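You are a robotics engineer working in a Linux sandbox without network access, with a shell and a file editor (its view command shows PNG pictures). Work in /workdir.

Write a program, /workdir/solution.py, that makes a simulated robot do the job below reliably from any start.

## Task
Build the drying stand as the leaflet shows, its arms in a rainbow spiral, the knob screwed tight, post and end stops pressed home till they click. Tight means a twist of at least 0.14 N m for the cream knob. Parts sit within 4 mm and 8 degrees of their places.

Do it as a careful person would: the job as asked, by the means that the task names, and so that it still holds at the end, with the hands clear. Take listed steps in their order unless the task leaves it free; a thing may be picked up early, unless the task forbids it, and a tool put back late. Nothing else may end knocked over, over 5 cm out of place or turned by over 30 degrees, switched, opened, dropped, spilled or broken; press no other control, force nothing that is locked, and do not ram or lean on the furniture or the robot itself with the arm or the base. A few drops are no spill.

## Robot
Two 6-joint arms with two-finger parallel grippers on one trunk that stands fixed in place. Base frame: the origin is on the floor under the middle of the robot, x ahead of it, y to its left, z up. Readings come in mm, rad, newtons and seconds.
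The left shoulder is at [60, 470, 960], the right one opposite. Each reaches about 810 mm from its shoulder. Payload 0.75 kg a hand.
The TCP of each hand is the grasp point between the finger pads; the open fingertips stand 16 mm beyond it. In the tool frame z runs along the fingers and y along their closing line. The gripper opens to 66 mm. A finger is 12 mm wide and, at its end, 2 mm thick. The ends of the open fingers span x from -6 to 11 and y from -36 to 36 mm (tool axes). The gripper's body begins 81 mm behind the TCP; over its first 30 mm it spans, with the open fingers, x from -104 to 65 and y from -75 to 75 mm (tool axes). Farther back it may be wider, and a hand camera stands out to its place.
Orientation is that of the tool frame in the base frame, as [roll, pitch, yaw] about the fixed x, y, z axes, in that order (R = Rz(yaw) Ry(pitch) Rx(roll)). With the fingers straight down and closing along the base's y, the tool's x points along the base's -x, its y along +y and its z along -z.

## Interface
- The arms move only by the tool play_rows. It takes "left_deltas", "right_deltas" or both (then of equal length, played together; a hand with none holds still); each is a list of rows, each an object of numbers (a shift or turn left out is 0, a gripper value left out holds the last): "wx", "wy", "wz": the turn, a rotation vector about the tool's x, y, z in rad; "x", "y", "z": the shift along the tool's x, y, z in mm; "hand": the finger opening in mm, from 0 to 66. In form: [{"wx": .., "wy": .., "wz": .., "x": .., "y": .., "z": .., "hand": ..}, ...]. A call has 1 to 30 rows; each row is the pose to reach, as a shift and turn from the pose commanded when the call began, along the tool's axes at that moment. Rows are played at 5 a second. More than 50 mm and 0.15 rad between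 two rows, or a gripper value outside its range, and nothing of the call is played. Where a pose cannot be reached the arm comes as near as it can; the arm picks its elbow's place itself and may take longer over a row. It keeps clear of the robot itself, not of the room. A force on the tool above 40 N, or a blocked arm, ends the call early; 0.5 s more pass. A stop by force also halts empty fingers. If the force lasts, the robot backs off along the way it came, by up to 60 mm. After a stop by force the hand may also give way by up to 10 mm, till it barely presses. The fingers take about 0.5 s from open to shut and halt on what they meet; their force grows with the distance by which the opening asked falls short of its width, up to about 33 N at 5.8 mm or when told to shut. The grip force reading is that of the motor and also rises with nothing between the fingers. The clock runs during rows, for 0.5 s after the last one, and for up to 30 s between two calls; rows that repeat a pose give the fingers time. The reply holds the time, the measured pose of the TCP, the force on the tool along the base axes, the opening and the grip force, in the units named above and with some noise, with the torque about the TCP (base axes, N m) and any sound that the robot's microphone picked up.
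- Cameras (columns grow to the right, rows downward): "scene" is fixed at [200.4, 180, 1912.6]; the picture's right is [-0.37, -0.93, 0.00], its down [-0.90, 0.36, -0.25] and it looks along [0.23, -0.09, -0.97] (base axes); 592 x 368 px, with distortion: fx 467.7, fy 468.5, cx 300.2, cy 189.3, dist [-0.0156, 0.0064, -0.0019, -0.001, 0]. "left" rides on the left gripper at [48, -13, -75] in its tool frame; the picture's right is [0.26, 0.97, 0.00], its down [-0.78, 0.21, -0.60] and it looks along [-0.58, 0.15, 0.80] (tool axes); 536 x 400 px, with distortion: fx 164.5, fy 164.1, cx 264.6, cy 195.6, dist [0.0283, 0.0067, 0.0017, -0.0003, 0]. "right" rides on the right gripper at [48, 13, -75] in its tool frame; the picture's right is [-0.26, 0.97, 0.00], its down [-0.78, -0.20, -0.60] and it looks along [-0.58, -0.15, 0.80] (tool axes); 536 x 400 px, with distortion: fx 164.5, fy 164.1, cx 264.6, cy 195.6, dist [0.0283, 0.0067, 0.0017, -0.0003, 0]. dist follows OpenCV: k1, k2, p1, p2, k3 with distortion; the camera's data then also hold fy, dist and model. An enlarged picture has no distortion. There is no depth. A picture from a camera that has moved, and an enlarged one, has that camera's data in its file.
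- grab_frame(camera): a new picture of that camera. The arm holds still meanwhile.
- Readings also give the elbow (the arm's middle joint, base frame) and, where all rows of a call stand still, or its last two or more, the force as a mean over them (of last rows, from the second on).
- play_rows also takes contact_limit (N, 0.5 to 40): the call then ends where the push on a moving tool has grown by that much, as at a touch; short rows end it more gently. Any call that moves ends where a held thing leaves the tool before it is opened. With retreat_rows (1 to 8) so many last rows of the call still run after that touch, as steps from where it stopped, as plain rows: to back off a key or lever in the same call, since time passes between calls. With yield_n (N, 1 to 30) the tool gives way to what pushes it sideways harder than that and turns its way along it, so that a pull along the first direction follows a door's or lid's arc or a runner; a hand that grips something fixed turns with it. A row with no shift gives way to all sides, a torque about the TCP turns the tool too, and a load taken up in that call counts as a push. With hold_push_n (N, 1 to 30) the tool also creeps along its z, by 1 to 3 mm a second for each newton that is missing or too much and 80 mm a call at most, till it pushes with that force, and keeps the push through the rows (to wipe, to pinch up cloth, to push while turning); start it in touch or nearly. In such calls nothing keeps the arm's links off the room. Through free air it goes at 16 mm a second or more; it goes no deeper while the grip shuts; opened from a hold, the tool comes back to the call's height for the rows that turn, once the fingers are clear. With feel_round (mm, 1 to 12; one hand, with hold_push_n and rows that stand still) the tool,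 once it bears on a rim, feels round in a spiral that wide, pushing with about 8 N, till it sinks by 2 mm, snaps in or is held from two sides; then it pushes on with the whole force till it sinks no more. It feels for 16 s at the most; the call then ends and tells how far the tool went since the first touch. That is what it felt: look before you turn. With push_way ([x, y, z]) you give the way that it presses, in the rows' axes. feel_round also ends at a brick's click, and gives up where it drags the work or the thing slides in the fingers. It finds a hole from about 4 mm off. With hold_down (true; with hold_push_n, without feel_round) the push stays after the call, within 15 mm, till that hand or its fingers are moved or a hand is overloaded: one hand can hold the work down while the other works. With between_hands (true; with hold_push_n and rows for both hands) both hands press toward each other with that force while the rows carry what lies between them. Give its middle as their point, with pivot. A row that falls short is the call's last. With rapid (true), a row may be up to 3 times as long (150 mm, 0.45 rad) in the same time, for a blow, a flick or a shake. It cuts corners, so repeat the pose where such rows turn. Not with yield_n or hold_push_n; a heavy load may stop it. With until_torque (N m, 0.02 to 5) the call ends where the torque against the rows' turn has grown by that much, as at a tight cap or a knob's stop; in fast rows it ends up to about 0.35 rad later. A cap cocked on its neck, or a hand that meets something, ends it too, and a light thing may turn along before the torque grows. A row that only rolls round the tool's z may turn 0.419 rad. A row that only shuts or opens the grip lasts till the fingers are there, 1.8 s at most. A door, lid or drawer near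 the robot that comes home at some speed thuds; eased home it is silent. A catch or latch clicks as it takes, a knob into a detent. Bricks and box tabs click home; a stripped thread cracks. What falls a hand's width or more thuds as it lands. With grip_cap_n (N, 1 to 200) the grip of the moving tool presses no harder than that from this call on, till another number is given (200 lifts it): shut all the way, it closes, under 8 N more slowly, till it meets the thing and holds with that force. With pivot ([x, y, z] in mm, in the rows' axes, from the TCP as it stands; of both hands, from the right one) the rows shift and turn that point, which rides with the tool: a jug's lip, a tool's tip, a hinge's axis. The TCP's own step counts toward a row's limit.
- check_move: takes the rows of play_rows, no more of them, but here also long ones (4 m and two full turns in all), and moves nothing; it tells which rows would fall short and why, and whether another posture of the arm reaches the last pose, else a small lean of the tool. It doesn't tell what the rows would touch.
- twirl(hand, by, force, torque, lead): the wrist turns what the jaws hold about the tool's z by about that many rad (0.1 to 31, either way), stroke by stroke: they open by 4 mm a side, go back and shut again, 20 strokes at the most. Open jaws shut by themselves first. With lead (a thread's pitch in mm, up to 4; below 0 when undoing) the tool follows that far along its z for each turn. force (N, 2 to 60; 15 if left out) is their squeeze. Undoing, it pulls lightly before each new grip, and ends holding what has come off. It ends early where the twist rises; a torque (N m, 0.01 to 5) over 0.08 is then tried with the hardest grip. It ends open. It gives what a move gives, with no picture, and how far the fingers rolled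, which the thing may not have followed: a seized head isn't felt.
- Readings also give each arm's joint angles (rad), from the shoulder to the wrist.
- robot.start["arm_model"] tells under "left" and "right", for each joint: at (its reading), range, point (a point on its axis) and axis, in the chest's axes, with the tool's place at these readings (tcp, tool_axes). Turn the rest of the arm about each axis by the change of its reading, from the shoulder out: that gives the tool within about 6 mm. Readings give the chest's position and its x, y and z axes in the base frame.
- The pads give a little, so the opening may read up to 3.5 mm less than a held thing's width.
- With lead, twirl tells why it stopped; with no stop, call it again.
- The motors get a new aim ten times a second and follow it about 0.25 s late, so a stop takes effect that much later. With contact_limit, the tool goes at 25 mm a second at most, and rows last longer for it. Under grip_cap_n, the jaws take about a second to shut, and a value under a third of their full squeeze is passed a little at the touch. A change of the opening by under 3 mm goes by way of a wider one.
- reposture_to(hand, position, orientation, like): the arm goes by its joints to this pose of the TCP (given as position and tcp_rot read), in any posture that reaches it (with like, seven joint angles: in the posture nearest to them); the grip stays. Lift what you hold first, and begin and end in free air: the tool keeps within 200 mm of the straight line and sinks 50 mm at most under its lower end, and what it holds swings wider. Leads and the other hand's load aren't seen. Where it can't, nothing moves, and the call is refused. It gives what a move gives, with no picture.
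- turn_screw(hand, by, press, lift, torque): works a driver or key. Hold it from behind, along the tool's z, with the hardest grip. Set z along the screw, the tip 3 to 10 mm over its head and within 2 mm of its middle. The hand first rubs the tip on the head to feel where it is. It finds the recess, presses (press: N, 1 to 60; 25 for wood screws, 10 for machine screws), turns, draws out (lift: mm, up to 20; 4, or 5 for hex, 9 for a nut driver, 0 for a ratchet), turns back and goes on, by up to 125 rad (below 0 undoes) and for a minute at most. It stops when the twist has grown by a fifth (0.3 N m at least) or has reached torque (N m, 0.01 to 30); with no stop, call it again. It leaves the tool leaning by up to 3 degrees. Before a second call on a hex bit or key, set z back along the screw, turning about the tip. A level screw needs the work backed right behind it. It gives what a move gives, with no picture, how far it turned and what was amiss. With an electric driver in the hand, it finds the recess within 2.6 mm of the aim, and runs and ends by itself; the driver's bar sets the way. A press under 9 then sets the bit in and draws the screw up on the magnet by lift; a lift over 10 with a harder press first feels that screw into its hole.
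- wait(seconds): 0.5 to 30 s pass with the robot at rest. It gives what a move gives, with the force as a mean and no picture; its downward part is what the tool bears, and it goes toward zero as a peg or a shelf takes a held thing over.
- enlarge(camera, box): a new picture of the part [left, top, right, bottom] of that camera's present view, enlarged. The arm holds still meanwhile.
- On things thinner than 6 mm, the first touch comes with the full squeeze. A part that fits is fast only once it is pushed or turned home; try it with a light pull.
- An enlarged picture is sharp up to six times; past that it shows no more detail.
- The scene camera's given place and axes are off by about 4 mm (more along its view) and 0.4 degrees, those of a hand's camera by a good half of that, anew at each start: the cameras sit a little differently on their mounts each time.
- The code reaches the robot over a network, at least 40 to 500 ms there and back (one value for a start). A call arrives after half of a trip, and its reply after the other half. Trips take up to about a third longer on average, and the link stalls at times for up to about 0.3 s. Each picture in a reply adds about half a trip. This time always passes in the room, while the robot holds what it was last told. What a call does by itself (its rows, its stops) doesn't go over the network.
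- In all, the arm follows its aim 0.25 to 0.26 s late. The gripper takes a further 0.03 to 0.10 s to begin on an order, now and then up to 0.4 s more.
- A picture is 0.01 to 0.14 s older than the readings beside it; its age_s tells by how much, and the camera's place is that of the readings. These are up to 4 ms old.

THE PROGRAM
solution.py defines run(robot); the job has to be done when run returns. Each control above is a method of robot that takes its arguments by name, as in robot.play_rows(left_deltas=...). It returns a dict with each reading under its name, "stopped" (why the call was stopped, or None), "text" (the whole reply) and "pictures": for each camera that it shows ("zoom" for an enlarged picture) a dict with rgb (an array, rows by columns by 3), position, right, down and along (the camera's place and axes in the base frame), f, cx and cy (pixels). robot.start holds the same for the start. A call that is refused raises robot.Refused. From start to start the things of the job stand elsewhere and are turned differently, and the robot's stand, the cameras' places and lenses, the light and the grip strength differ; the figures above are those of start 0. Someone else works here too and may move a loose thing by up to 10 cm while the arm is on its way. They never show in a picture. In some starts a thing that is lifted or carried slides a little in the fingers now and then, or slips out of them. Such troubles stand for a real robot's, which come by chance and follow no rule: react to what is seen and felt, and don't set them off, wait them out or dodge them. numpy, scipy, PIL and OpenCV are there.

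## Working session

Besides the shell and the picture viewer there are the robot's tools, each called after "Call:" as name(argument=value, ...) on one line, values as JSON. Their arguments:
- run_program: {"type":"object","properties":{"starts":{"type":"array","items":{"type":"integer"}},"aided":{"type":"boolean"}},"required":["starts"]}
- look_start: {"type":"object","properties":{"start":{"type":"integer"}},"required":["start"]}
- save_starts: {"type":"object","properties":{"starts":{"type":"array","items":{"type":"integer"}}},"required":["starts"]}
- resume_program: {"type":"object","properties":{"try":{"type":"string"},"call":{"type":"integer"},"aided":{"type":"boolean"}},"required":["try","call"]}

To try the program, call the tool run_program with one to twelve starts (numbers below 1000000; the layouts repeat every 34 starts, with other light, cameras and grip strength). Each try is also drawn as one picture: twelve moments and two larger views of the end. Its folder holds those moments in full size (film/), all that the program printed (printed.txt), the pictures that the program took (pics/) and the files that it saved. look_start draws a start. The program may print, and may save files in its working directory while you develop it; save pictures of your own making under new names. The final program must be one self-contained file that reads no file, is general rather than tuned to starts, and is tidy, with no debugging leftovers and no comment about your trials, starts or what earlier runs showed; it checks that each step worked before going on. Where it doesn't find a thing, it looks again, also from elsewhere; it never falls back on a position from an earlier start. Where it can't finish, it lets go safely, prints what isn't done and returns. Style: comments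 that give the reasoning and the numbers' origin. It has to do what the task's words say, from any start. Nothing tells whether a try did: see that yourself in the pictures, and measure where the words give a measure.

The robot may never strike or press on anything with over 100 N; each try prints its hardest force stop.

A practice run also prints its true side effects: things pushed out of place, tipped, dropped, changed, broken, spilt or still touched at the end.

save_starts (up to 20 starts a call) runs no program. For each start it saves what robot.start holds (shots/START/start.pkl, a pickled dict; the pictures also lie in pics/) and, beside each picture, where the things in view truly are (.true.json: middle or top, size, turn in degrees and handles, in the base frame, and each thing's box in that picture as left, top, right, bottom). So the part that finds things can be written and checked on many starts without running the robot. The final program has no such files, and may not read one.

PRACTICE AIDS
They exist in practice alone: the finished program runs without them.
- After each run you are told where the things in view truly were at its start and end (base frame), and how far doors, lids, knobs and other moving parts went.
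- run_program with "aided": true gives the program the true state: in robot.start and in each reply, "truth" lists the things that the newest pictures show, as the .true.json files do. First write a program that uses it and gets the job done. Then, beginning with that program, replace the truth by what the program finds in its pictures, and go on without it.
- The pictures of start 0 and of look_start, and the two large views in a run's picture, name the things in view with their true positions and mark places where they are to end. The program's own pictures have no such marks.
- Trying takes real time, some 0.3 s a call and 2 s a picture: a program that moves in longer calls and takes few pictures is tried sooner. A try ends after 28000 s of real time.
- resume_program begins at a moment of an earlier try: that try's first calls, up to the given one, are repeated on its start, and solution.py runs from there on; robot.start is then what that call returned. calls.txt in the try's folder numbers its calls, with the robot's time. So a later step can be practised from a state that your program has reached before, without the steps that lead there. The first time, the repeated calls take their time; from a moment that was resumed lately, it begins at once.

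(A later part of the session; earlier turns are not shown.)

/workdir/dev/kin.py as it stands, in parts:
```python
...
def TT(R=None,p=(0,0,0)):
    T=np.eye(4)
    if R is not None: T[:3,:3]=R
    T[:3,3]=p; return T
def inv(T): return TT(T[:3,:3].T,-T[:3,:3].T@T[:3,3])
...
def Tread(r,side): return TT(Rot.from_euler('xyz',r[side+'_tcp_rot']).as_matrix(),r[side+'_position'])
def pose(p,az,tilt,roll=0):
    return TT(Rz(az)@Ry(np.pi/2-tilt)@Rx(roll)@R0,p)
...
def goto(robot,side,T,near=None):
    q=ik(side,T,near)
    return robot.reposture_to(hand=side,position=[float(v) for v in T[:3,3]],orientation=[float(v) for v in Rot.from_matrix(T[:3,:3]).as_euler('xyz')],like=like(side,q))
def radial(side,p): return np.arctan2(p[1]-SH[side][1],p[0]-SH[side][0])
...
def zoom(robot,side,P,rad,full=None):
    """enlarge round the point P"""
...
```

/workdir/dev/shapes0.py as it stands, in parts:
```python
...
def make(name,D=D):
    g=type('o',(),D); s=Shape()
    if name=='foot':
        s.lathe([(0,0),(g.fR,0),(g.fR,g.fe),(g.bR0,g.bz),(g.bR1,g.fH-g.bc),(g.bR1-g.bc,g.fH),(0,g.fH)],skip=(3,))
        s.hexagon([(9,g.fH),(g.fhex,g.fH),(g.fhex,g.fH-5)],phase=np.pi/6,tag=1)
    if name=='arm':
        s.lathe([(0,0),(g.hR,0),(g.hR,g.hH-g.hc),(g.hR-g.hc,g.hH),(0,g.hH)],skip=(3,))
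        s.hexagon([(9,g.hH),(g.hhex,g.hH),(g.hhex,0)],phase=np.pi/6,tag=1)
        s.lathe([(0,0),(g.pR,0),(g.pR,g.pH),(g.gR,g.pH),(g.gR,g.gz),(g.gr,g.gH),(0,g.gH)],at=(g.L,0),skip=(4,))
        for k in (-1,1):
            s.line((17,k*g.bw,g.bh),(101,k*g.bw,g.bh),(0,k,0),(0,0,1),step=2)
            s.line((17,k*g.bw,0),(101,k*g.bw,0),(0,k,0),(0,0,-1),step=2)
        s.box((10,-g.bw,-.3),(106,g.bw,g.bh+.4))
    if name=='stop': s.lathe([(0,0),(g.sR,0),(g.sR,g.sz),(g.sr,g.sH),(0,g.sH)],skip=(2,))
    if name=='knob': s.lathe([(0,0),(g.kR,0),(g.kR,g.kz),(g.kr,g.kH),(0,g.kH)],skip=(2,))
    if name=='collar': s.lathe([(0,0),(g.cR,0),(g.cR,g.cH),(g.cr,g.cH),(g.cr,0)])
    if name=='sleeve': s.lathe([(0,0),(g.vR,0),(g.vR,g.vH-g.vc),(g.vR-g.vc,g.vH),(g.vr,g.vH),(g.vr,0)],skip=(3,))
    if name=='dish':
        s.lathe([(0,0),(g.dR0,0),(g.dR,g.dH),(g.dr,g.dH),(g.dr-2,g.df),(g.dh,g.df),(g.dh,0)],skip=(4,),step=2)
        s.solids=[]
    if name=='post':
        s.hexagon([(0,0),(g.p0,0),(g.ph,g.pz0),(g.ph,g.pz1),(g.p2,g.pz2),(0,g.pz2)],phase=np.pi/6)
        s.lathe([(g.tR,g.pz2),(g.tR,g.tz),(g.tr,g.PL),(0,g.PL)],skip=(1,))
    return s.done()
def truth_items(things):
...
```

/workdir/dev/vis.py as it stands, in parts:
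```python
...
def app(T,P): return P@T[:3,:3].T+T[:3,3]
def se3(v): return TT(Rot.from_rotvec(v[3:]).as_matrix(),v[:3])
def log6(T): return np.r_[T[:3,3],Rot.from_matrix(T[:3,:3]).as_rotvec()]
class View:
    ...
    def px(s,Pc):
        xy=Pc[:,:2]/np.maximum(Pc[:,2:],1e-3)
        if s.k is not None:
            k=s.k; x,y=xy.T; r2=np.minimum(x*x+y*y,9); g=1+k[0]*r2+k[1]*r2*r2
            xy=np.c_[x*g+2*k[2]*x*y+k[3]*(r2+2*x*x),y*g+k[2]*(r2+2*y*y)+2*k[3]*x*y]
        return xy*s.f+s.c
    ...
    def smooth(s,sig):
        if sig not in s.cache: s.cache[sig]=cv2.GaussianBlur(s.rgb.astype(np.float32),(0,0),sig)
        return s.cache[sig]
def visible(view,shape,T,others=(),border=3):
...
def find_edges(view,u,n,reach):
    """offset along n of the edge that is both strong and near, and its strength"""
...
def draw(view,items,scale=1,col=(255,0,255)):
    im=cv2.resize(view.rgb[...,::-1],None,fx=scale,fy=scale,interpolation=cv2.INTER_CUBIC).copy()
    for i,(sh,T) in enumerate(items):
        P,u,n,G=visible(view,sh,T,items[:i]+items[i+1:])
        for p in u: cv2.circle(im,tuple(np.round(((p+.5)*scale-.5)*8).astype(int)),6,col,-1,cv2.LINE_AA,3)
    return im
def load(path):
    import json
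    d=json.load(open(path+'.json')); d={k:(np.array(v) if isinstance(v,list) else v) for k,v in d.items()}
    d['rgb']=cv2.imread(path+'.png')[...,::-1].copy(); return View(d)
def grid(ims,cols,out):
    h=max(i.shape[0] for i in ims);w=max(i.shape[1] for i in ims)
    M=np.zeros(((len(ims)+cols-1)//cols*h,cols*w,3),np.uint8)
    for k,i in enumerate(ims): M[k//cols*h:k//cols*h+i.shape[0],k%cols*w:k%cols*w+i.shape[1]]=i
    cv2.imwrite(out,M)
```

View /tmp/a.png

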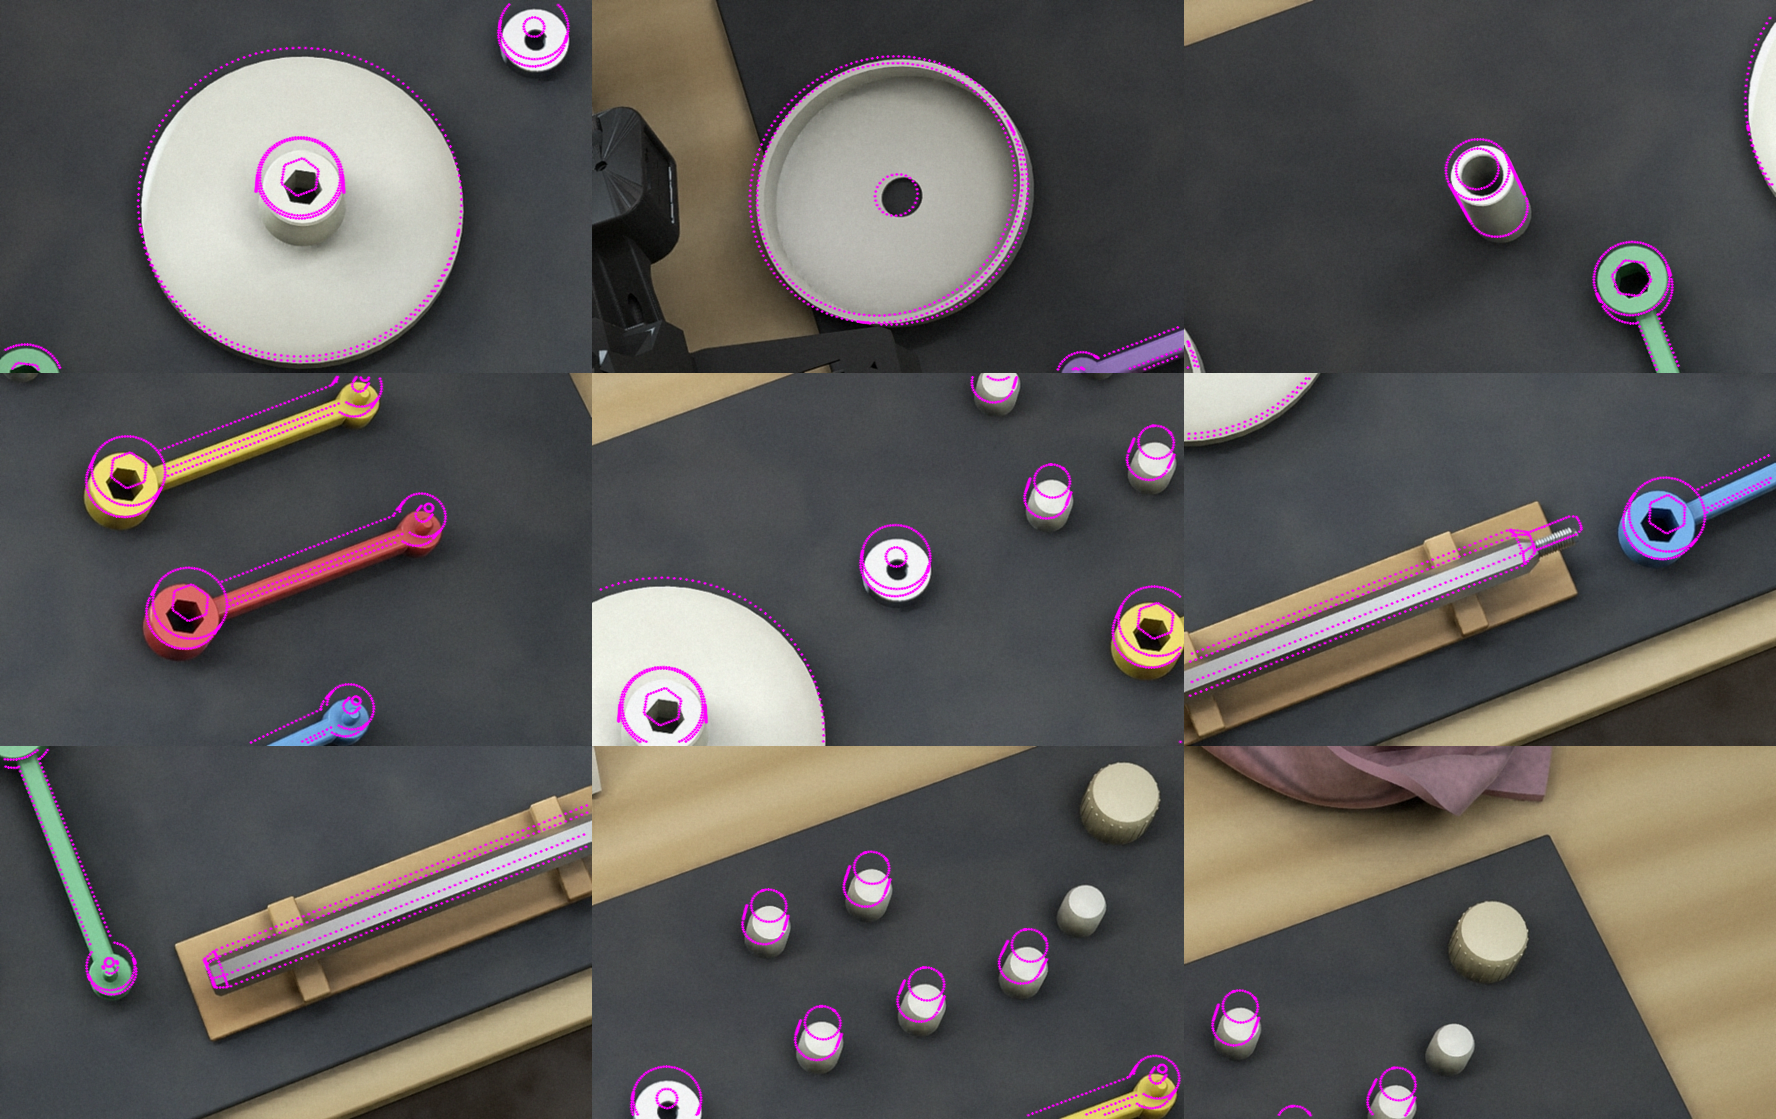

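```bash
cd /workdir/dev; sed -i "s/,phase=np.pi\/6,tag=1)/,tag=1)/" shapes0.py; cat >> vis.py <<'E'
def orient_maps(view,sig,spread):
    """eight maps, one for each edge direction, of how clearly such an edge lies within `spread` pixels"""
    key=(sig,spread)
    if key not in view.cache:
        im=view.smooth(sig); gx=cv2.Sobel(im,-1,1,0)*(sig+.6)/8; gy=cv2.Sobel(im,-1,0,1)*(sig+.6)/8
        xx,yy,xy=(gx*gx).sum(2),(gy*gy).sum(2),(gx*gy).sum(2); m=xx+yy
        ang=.5*np.arctan2(2*xy,xx-yy); st=m/(m+8**2)
        if view.mask is not None: st[view.mask]=0
        out=[]
        for b in range(8):
            a=(st*np.cos(ang-b*np.pi/8)**8).astype(np.float32)
            if spread: a=cv2.GaussianBlur(cv2.dilate(a,cv2.getStructuringElement(cv2.MORPH_ELLIPSE,(2*spread+1,)*2)),(0,0),.5*spread+.3)
            out.append(a)
        view.cache[key]=np.array(out)
    return view.cache[key]
def best_shift(view,u,n,reach,spread=1,sig=1.):
    M=np.pad(orient_maps(view,sig,spread),((0,0),(reach,reach),(reach,reach)))
    b=np.round(np.arctan2(n[:,1],n[:,0])/(np.pi/8)).astype(int)%8; S=np.zeros((2*reach+1,)*2,np.float32)
    for (x,y),k in zip(np.round(u).astype(int),b): S+=M[k,y:y+2*reach+1,x:x+2*reach+1]
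    y,x=np.unravel_index(S.argmax(),S.shape)
    return np.array([x-reach,y-reach]),S[y,x]/max(len(u),1)
def thin(u,gap):
    return np.unique((u/gap).astype(int)@[1,10000],return_index=True)[1]
def gather(view,items,gap=2):
    out=[]
    for i,(sh,T) in enumerate(items):
        P,u,n,G=visible(view,sh,T,items[:i]+items[i+1:]); k=thin(u,gap); out.append((app(T,P[k]),u[k],n[k]))
    return [np.concatenate(a) for a in zip(*out)]
def fit_camera(views,items,coarse=20,reaches=(6,4,3,2,2,1.5)):
    v=views[0]
    if coarse:
        P,u,n=gather(v,items); best=(-1,)
        for roll in np.radians([-4,-2,0,2,4]):
            c,s=np.cos(roll),np.sin(roll); R=np.array([[c,-s],[s,c]]); w=(u-v.c)@R.T+v.c
            ok=(w[:,0]>0)&(w[:,0]<v.W-1)&(w[:,1]>0)&(w[:,1]<v.H-1)
            d,sc=best_shift(v,w[ok],n[ok],coarse,2)
            if sc>best[0]: best=(sc,d,roll)
        _,d,roll=best; m=((u.mean(0)-v.c)/v.f); g=1+m*m
        v.C=v.C@se3(np.array([0,0,0,d[1]/v.f[1]/g[1],-d[0]/v.f[0]/g[0],-roll]))
    for reach in reaches:
        H=np.diag(1/np.array([10,10,10,.05,.05,.05])**2); g=np.zeros(6); res=[]; data=[]
        for w in views:
            w.C=v.C; P,u,n=gather(w,items)
            if len(P)<5: continue
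            rr=reach*(w.f[0]/164)**.7
            off,wt=find_edges(w,u,n,rr); Pc=app(inv(v.C),P)
            J=np.array([((w.px(app(se3(-e),Pc))-u)*n).sum(1)/np.abs(e).max() for e in np.diag([.01]*3+[1e-4]*3)]).T
            data.append((J,off,wt,rr))
        x=np.zeros(6)
        for it in range(5):
            A=H.copy(); b=np.zeros(6)
            for J,off,wt,rr in data:
                r=off-J@x; w_=wt/(1+(r/(rr*(.5 if it<2 else .25)))**2)/.5**2; A+=J.T@(J*w_[:,None]); b+=J.T@(w_*off)
            x=np.linalg.solve(A,b)
        v.C=v.C@se3(x)
    for w in views: w.C=v.C
    return np.mean(np.concatenate([(np.abs(off-J@x)<.7)*(wt>.3) for J,off,wt,rr in data])),np.linalg.inv(A)
FINGER=[[(x,y,16.5) for x in(-6.5,6.5) for y in (-.3,2.5)]+[(x,y,-32) for x in(-14,14) for y in (-.3,22)],
        [(x,y,-25) for x in(-15,15) for y in (-.3,24)]+[(x,y,-68) for x in(-19,19) for y in (-.3,26)]]
def finger_mask(view,X,opening,grow=2):
    m=np.zeros((view.H,view.W),np.uint8)
    for part in FINGER:
        for k in (-1,1):
            P=(np.array(part,float)+[0,opening/2,0])*[1,k,1]
            P=np.concatenate([P[:,None]*(1-t)+P[None]*t for t in (0,.25,.5)]).reshape(-1,3)
            Pc=app(inv(X),P); u=np.clip(view.px(Pc[Pc[:,2]>5]),-2e4,2e4)
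            cv2.fillConvexPoly(m,cv2.convexHull(u.astype(np.int32)),1)
    g=int(grow*view.f[0]/164); return cv2.dilate(m,np.ones((2*g+1,)*2,np.uint8))>0
E
cat > t2.py <<'E'
from shapes0 import *
import json,pickle
np.set_printoptions(precision=2,suppress=True,linewidth=150)
it=truth_items(json.load(open('../shots/0/pics/000_scene.true.json'))['things'])
it['s6']=('stop',TT(None,[585,-310,736])); 
items=[(make(n),T) for n,T in it.values()]
log=pickle.load(open('../runs/006_start0/log.pkl','rb'))
ims=[]
for k,(side,T,r,f) in enumerate(log):
    if k in (10,11,9,6,12): continue
    v=View(f); X=inv(Tread(r,side))@v.read; v.mask=finger_mask(v,X,r[side+'_opening'])
    t=time.time(); q,_=fit_camera([v],items)
    E=inv(v.read@inv(X))@v.C@inv(X); d=(v.C@inv(X))[:3,3]-Tread(r,side)[:3,3]
    print(k,side,round(q,2),d,np.degrees(log6(E)[3:]),round(time.time()-t,1))
    im=draw(v,items,1); c,_=cv2.findContours(v.mask.astype(np.uint8),cv2.RETR_LIST,cv2.CHAIN_APPROX_NONE); cv2.drawContours(im,c,-1,(0,255,0)); ims.append(im)
grid(ims,3,'/tmp/a.png')
E
python3 t2.py
```

```text
0 left 0.54 [4.64 2.57 4.99] [ 1.96  1.16 -0.37] 0.4
1 right 0.3 [-2.14  8.77 -0.23] [-1.48 -0.39 -4.39] 0.4
2 right 0.24 [-1.84 -0.31 -8.14] [-4.43  4.58  4.28] 0.3
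3 right 0.41 [ 2.56  8.86 -3.24] [-2.34 -1.48 -5.32] 0.4
4 right 0.54 [ 4.17 -2.36 -1.44] [ 1.64  0.65 -5.26] 0.3
5 right 0.53 [ 4.65 -3.39 -1.39] [ 1.31  1.04 -5.27] 0.3
7 right 0.58 [-0.4   0.53 -1.36] [ 1.6  -1.5  -4.73] 0.3
8 right 0.56 [-2.37 -0.92 -4.49] [ 0.19  1.29 -5.31] 0.5
13 left 0.45 [4.92 2.33 4.31] [ 0.2  -1.34 -2.7 ] 0.5
14 left 0.39 [0.54 0.44 3.4 ] [-0.89  1.01 -3.34] 0.3
15 left 0.4 [ 0.59  4.61 -0.06] [-0.99 -1.61 -2.92] 0.2
16 left 0.47 [4.06 3.21 1.04] [-0.4   0.06 -2.46] 0.3
```

View /tmp/a.png

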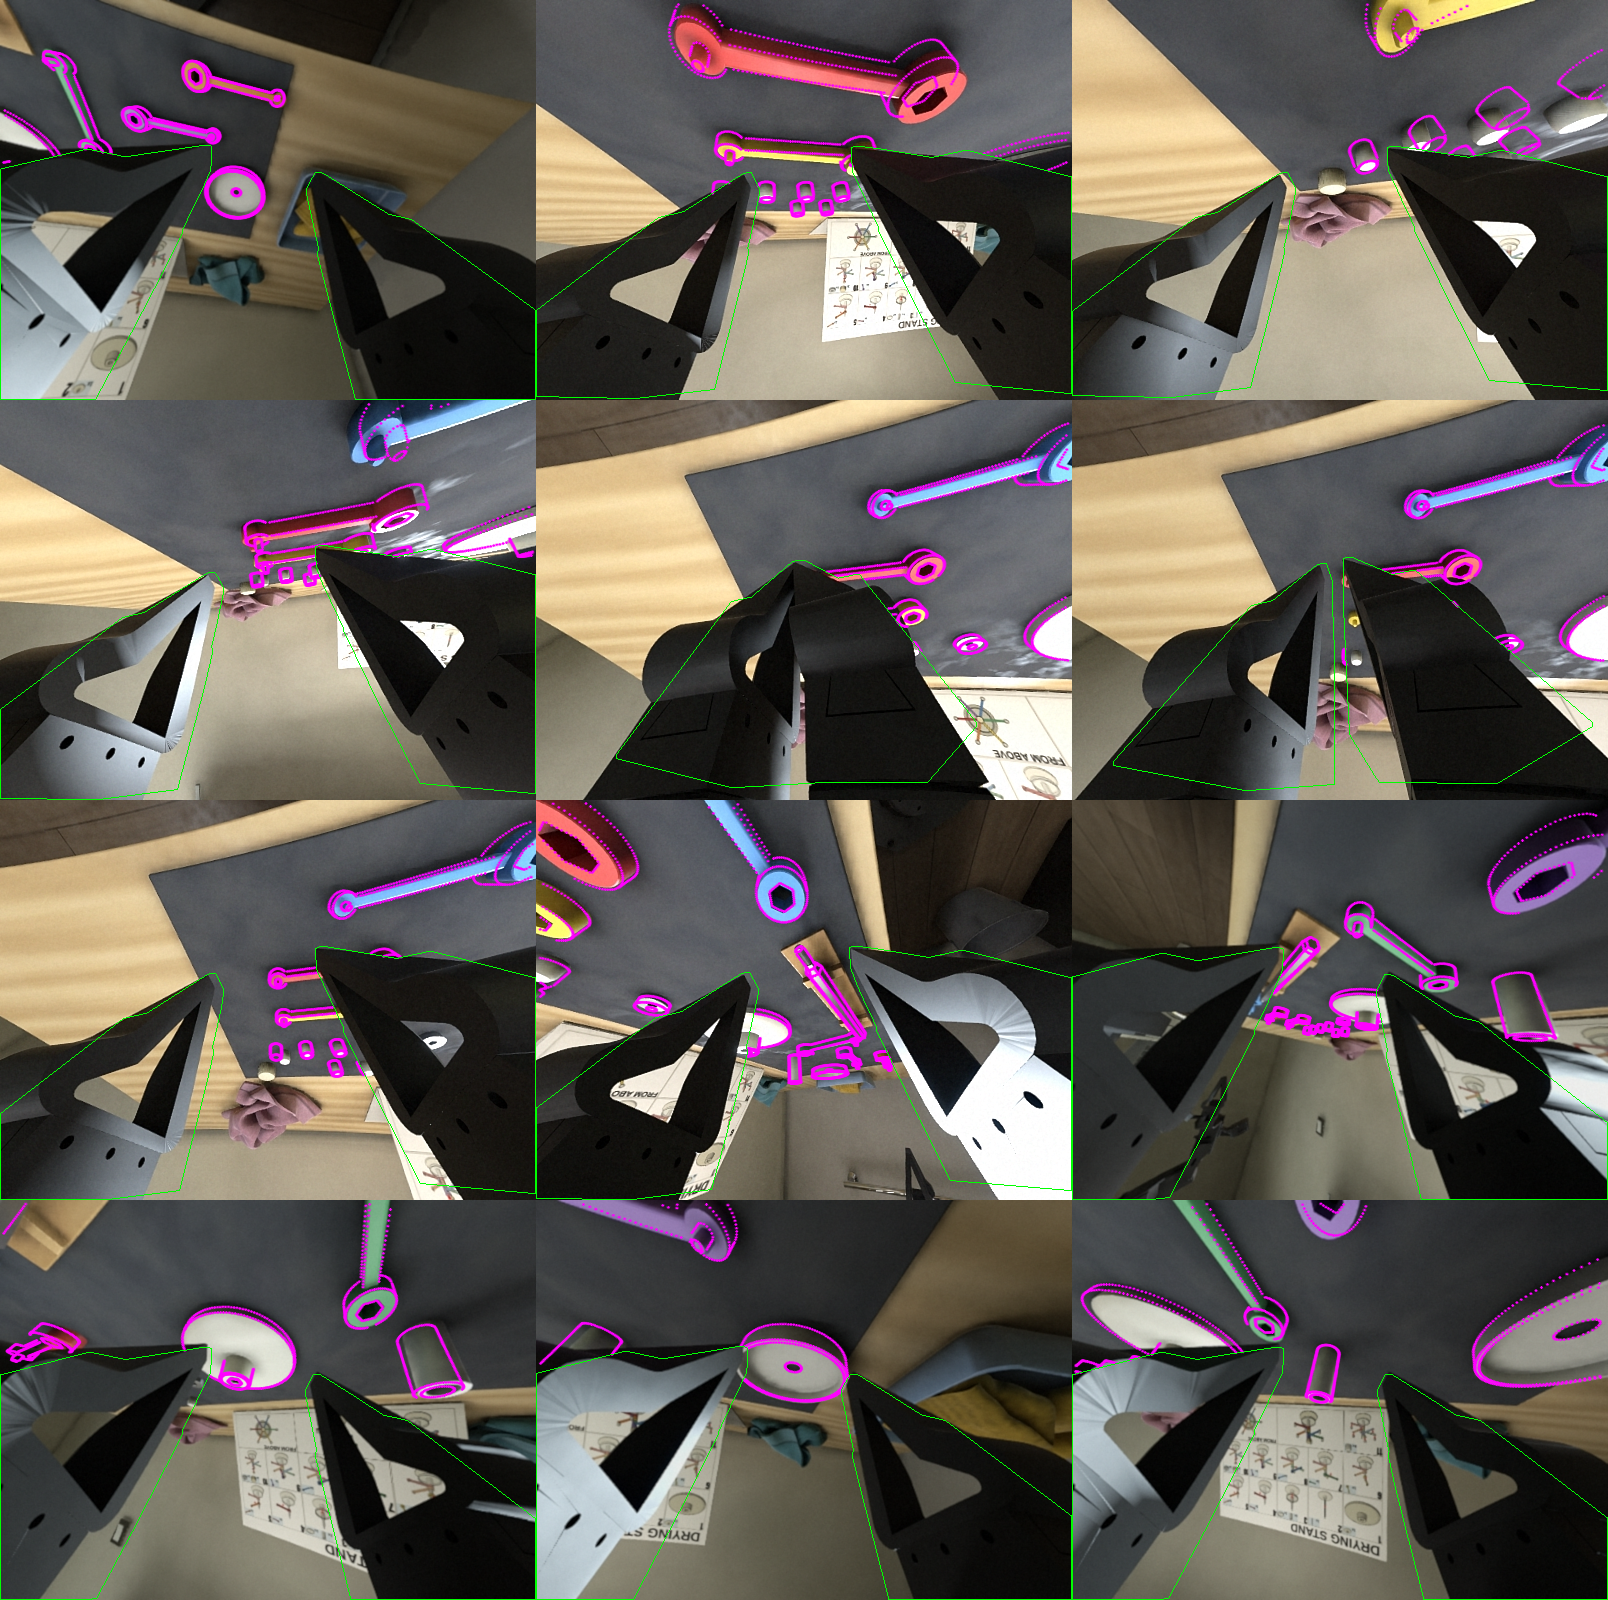

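```bash
cd /workdir/dev; cat >> vis.py <<'E'
def candidates(view,u,n,reach,K=4):
    """for each point the K clearest edges along its normal: offsets and clearness (0..1)"""
    off=np.zeros((len(u),K)); st=np.zeros((len(u),K))
    level=np.clip(np.ceil(np.log2(reach/4)),0,4).astype(int)
    for lv in np.unique(level):
        k=np.nonzero(level==lv)[0]; step=(.5,.7,1.,2.,3.)[lv]; sig=(.7,.8,1.2,2.,3.)[lv]; m=int(4*2**lv/step)+2
        o=np.arange(-m,m+1)*step; img=view.smooth(sig); t=np.c_[n[k,1],-n[k,0]]; rows=[]
        for a in (-1.5*sig-.5,0,1.5*sig+.5):
            xy=(u[k,None]+o[None,:,None]*n[k,None]+a*t[:,None]).astype(np.float32)
            rows.append(cv2.remap(img,xy[...,0],xy[...,1],cv2.INTER_CUBIC if lv==0 else cv2.INTER_LINEAR,borderMode=cv2.BORDER_REPLICATE))
        prof=sum(rows)/3
        g=np.linalg.norm(prof[:,2:]-prof[:,:-2],axis=2)/(2*step)*(sig+.6)
        side=np.linalg.norm(rows[0]-rows[2],axis=2)[:,2:-2]/(3*sig+1)*(sig+.6)
        a,b,c=g[:,:-2],g[:,1:-1],g[:,2:]
        s=np.where((b>=a)&(b>c),b**2/(b**2+5**2+4*side**2),0)*(np.abs(o[2:-2])<=reach[k,None]+step)
        pos=o[2:-2]+step*np.clip(.5*(a-c)/np.minimum(a-2*b+c,-1e-6),-.5,.5)
        i=np.argsort(-s,axis=1)[:,:K]
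        off[k]=np.take_along_axis(pos,i,1); st[k]=np.take_along_axis(s,i,1)
    return off,st
def refine(views,scene,cov,search=None,rounds=7,gap=3,sd=.6,floor=.7):
    """scene(x) -> camera poses, items. Returns x, its covariance and the share of points that lie on an edge"""
    n_=len(cov); x=np.zeros(n_); info=np.linalg.inv(cov); S=cov if search is None else search; eps=np.sqrt(np.diag(cov))*1e-3
    for rd in range(rounds):
        cams,items=scene(x); moved=[scene(x+e) for e in np.diag(eps)]; Js,O,W,SG_=[],[],[],[]
        for iv,v in enumerate(views):
            v.C=cams[iv]
            for i,(sh,T) in enumerate(items):
                if not len(sh.rows) or np.linalg.norm(T[:3,3]-v.C[:3,3])>1500: continue
                P,u,n,G=visible(v,sh,T,items[:i]+items[i+1:]); k=thin(u,gap); P,u,n=P[k],u[k],n[k]
                if len(P)<3: continue
                J=np.array([((v.px(app(inv(c[iv])@m[i][1],P))-u)*n).sum(1)/e for (c,m),e in zip(moved,eps)]).T
                sg=np.sqrt(((J@S)*J).sum(1))*.55**rd*(rd<rounds-2)+floor
                o,w=candidates(v,u,n,np.minimum(2.5*sg+1,60)); Js.append(J); O.append(o); W.append(w); SG_.append(sg)
        if not Js: return x,cov,0.
        J,O,W,sg=[np.concatenate(a) for a in (Js,O,W,SG_)]; dx=np.zeros(n_)
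        for f in (1,.9,.8,.7,.6,.6):
            s=np.maximum(sg*f,floor); p=W*np.exp(-.5*((O-(J@dx)[:,None])/s[:,None])**2); tot=p.sum(1)
            w=tot/(tot+.15)/(sd**2+(s-floor)**2); tgt=(p*O).sum(1)/(tot+1e-9)
            A=info+J.T@(J*w[:,None]); dx=np.linalg.solve(A,J.T@(w*tgt)-info@x)
        x=x+dx
    for v,c in zip(views,scene(x)[0]): v.C=c
    return x,np.linalg.inv(A),float(np.mean((W*np.exp(-.5*((O-(J@dx)[:,None])/1.)**2)).max(1)))
def fitcam(views,items,X,coarse=15):
    v=views[0]; best=None; C0=v.C.copy()
    if coarse:
        P,u,n=gather(v,items); c=[]
        if len(P)<10: return 0,None
        for roll in np.radians([-6,-3,0,3,6]):
            v.C=C0@inv(X)@se3([0,0,0,0,0,roll])@X; P,u,n=gather(v,items)
            d,sc=best_shift(v,u,n,coarse,2); m=((u.mean(0)-v.c)/v.f); g=1+m*m
            c.append((sc,v.C@se3(np.array([0,0,0,d[1]/v.f[1]/g[1],-d[0]/v.f[0]/g[0],0])*.5)))
        c.sort(key=lambda a:-a[0]); starts=[a[1] for a in c[:2]]
    else: starts=[C0]
    for C in starts:
        sc=lambda x:([C@inv(X)@se3(x)@X]*len(views),items)
        x,cov,q=refine(views,sc,np.diag([10,10,10,.05,.05,.05])**2,np.diag([3,3,3,.02,.02,.025])**2,rounds=8,gap=2)
        if best is None or q>best[0]: best=(q,v.C.copy(),cov)
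    for w in views: w.C=best[1]
    return best[0],best[2]
FINGER=[[(x,y,16.5) for x in(-5.5,6) for y in (0,2.3)]+[(x,y,-30) for x in(-10,14) for y in (0,20)],
        [(x,y,-25) for x in(-10,14) for y in (0,24)]+[(x,y,-38) for x in(-12,17) for y in (0,32)]+[(x,y,-76) for x in(-15,21) for y in (0,29)]]
E
sed -i 's/q,_=fit_camera(\[v\],items)/q,_=fitcam([v],items,X)/; s/^it\[.s6.\].*//' t2.py; python3 t2.py; python3 -c "
import cv2;i=cv2.imread('/tmp/a.png');cv2.imwrite('/tmp/a.png',i[:800])"
```

```text
0 left 0.61 [4.28 3.21 3.99] [ 2.09  0.98 -0.25] 0.9
1 right 0.54 [-3.62  8.12 -3.5 ] [ 0.31 -1.74 -6.65] 0.8
2 right 0.63 [-2.11 10.16  4.61] [ 0.95  0.44 -5.96] 0.6
3 right 0.55 [ 2.68 12.73 -4.11] [-1.92 -2.47 -6.22] 0.8
4 right 0.67 [-1.44  2.68 -4.65] [ 3.39 -3.01 -4.62] 0.7
5 right 0.6 [ 4.19 -2.82 -1.27] [ 1.53  0.79 -5.24] 0.5
7 right 0.61 [-0.71  2.26 -0.36] [ 2.18 -1.4  -4.52] 0.8
8 right 0.59 [-3.69  0.46 -6.24] [ 1.78  0.98 -5.6 ] 1.4
13 left 0.5 [5.14 1.06 3.37] [-0.36 -1.16 -2.03] 1.4
14 left 0.54 [2.76 3.96 0.54] [ 0.84 -0.46 -2.12] 0.9
15 left 0.64 [0.16 5.73 2.66] [-0.2   0.24 -2.35] 0.6
16 left 0.66 [2.6  3.91 1.56] [ 0.1   0.38 -2.01] 0.7
```

View /tmp/a.png

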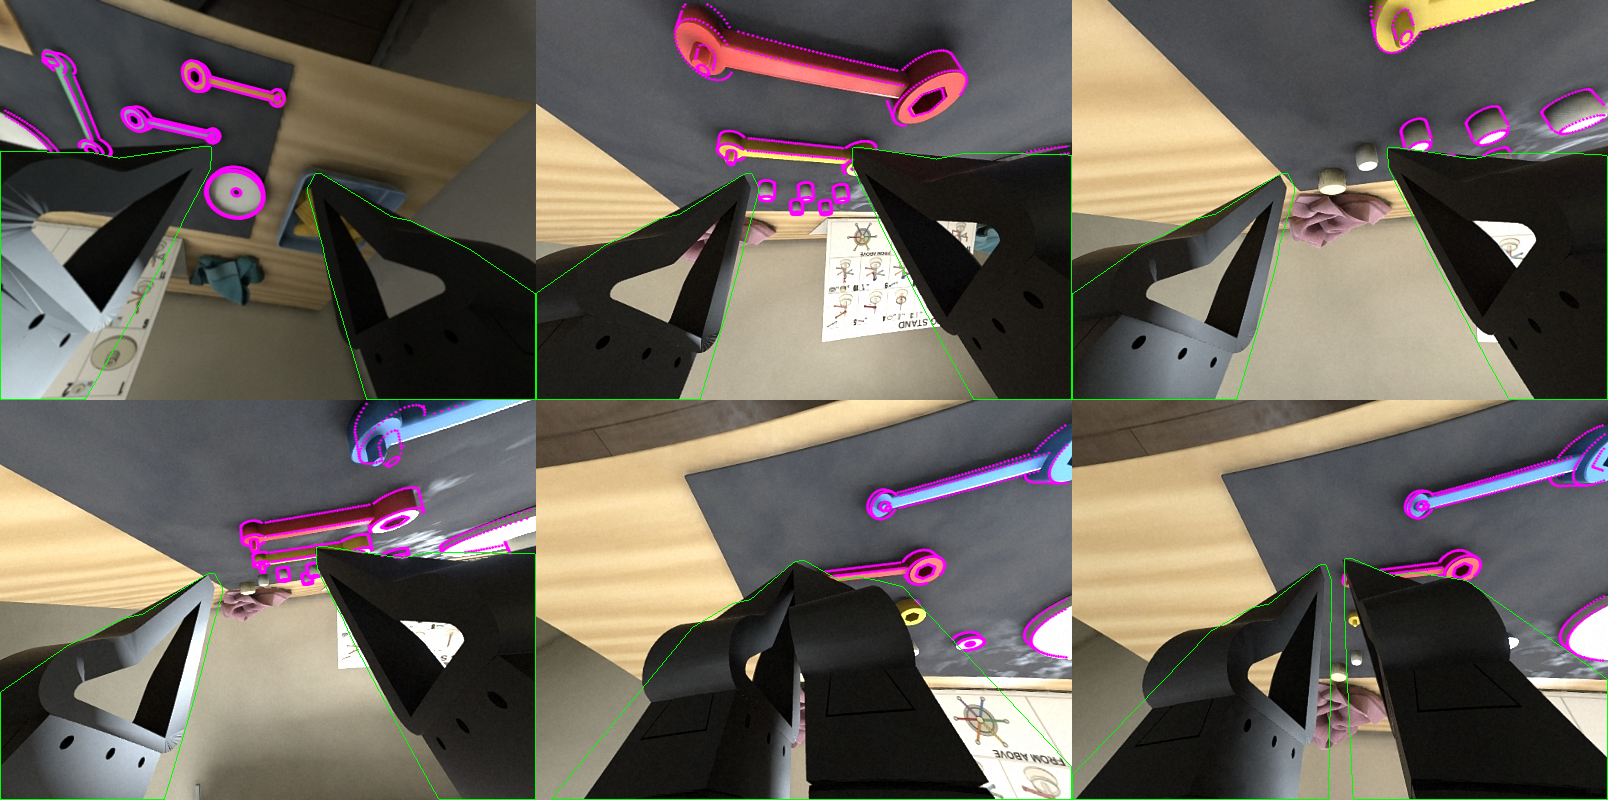

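```bash
cd /workdir; cat > solution.py <<'E'
import sys,os,pickle
sys.path.insert(0,'/workdir/dev')
from shapes0 import *
np.set_printoptions(precision=3,suppress=True)
def run(robot):
    log=[]; dims=[]
    it=truth_items(robot.start['truth']); items=[(make(n),T) for n,T in it.values()]
    X={s:inv(Tread(robot.start,s))@View(robot.start['pictures'][s]).read for s in SH}
    def shot(side,r,tag):
        f=robot.grab_frame(camera=side)['pictures'][side]; log.append((side,tag,r,f)); return f
    def g(side,T,tag=''):
        if ik(side,T) is None: print('far'); return
        try: r=goto(robot,side,T)
        except Exception as e: print('refused',e); return
        r=robot.wait(seconds=.5)
        return shot(side,r,tag)
    def rowsto(side,d,tag):
        r=robot.play_rows(**{side+'_deltas':[d,d,d]}); return shot(side,r,tag)
    def close(side,key,local,rad,dist,az,tilt,T0=None):
        n,To=it[key] if T0 is None else (key,T0); P=app(To,np.array([local],float))[0]
        az=radial(side,P)+np.radians(az); R=pose(P,az,np.radians(tilt))[:3,:3]
        pt=X[side][:3,3]+dist*np.array([-.3,0,.954]); T=TT(R,P-R@pt)
        if T[2,3]<790: T[2,3]=790
        f=g(side,T,'close')
        if f is None: return
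        v=View(f); v.mask=finger_mask(v,X[side],66); q,_=fitcam([v],items,X[side])
        f2=dict(f); f2.update(position=v.C[:3,3],right=v.C[:3,0],down=v.C[:3,1],along=v.C[:3,2])
        z=zoom(robot,side,P,rad,f2); dims.append((side,n,To,f,z,v.C))
    rng=np.random.default_rng(1)
    g('left',pose([380,470,980],0,0))
    for side,sg in (('right',-1),('left',1)):
        for k in range(22):
            p=np.array([rng.uniform(400,560),sg*rng.uniform(130,330),rng.uniform(870,990)])
            T=pose(p,radial(side,p)+rng.uniform(-2.6,2.6)*(k%2),np.radians(rng.uniform(-15,25)))
            q=ik(side,T)
            if q is None or abs(q[5])>2.9: continue
            if g(side,T,'cal') is None: continue
            if k<4:
                for d in ({'y':12},{'y':-12},{'y':-12},{'y':12},{'x':12},{'x':-12},{'wz':.1},{'wz':-.1},{'wx':.06},{'wx':-.06},{'wy':.06},{'wy':-.06}): rowsto(side,d,str(d))
        if side=='right':
            for tilt in (0,25,45):
                close(side,'red',(0,0,8),24,150,0,tilt); close(side,'red',(112,0,10),18,150,0,tilt); close(side,'red',(53,0,8),65,170,-10,tilt)
                close(side,'stop13',(0,0,10),18,150,0,tilt)
                close(side,'knob',(0,0,13),30,150,0,tilt,TT(None,[650,-345,736]))
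            close(side,'collar',(0,0,5),24,170,0,25);close(side,'collar',(0,0,5),24,150,0,45)
            for az in (-50,-20): close(side,'post',(0,0,195),26,150,az,10)
        else:
            for tilt in (5,25,45):
                close(side,'foot',(0,0,20),75,220,0,tilt); close(side,'foot',(0,0,32),28,150,0,tilt)
                close(side,'dish',(0,0,10),65,190,0,tilt); close(side,'sleeve',(0,0,30),40,170,0,tilt)
            for az in (0,40): close(side,'post',(0,0,8),20,150,az,10)
            close(side,'post',(0,0,107),110,250,40,0)
        g(side,pose([380,470*sg,980],0,0))
    pickle.dump((log,dims,robot.start['truth']),open('log.pkl','wb'))
E
```

```text
(no output)
```

Call:
run_program(starts=[0], aided=true)

```text
start 0: the program ran to its end; ended at 392 s after 448 calls; force stops 1, the hardest at 46 N; side effects: none; picture: runs/007_start0/film.png
truly, at the start (base frame, mm): cream stand foot middle [545.0, 40.0, 756.0], turned -90.0 degrees; white drip dish middle [549.0, 419.0, 745.0], turned 91.0 degrees; white sleeve middle [566.0, 222.0, 766.0], turned -96.0 degrees; red stand arm middle [445.0, -230.0, 747.0], turned -90.0 degrees; orange stand arm middle [371.0, 400.0, 747.0], turned 90.0 degrees; yellow stand arm middle [510.0, -230.0, 747.0], turned -90.0 degrees; green stand arm middle [458.0, 178.0, 747.0], turned -179.0 degrees; blue stand arm middle [374.0, -164.0, 747.0], turned -86.0 degrees; purple stand arm middle [445.0, 310.0, 747.0], turned 90.0 degrees; steel collar middle [581.0, -85.0, 740.0], turned -52.0 degrees; steel post middle [380.0, 33.0, 755.0], turned 176.0 degrees; white end stop middle [585.0, -160.0, 746.0], turned -90.0 degrees; white end stop middle [585.0, -210.0, 746.0], turned -90.0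 degrees; white end stop middle [585.0, -260.0, 746.0], turned -90.0 degrees; white end stop middle [645.0, -160.0, 746.0], turned -90.0 degrees; white end stop middle [645.0, -210.0, 746.0], turned -90.0 degrees
truly, at the end (base frame, mm): cream stand foot middle [545.0, 40.0, 756.0], turned -90.0 degrees; white drip dish middle [549.0, 419.0, 745.0], turned 91.0 degrees; white sleeve middle [566.0, 222.0, 766.0], turned -96.0 degrees; red stand arm middle [446.0, -228.0, 747.0], turned -89.0 degrees; orange stand arm middle [371.0, 400.0, 747.0], turned 90.0 degrees; yellow stand arm middle [510.0, -230.0, 747.0], turned -90.0 degrees; green stand arm middle [458.0, 178.0, 747.0], turned -179.0 degrees; blue stand arm middle [374.0, -164.0, 747.0], turned -86.0 degrees; purple stand arm middle [445.0, 310.0, 747.0], turned 90.0 degrees; steel collar middle [581.0, -85.0, 740.0], turned -52.0 degrees; steel post middle [378.0, 33.0, 755.0], turned 172.0 degrees; white end stop middle [585.0, -160.0, 746.0], turned -90.0 degrees; white end stop middle [585.0, -210.0, 746.0], turned -90.0 degrees; white end stop middle [585.0, -260.0, 746.0], turned -90.0 degrees; white end stop middle [645.0, -160.0, 746.0], turned -90.0 degrees; white end stop middle [645.0, -210.0, 746.0], turned -90.0 degrees
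far
far
far
```

```bash
cd /workdir/dev; cat > t3.py <<'E'
from shapes0 import *
import pickle
log,dims,truth=pickle.load(open('../runs/007_start0/log.pkl','rb'))
print([ (i,l[0],l[1],l[2]['stopped']) for i,l in enumerate(log) if l[2]['stopped']])
ims=[]
for i,(side,n,To,f,z,C) in enumerate(dims):
    im=cv2.resize(z['rgb'][::-1,::-1,::-1],None,fx=.5,fy=.5,interpolation=cv2.INTER_AREA).copy(); cv2.putText(im,f'{i} {n}',(2,12),0,.4,(0,255,255)); ims.append(im)
grid(ims,6,'/tmp/a.png')
E
python3 t3.py
```

```text
[]
```

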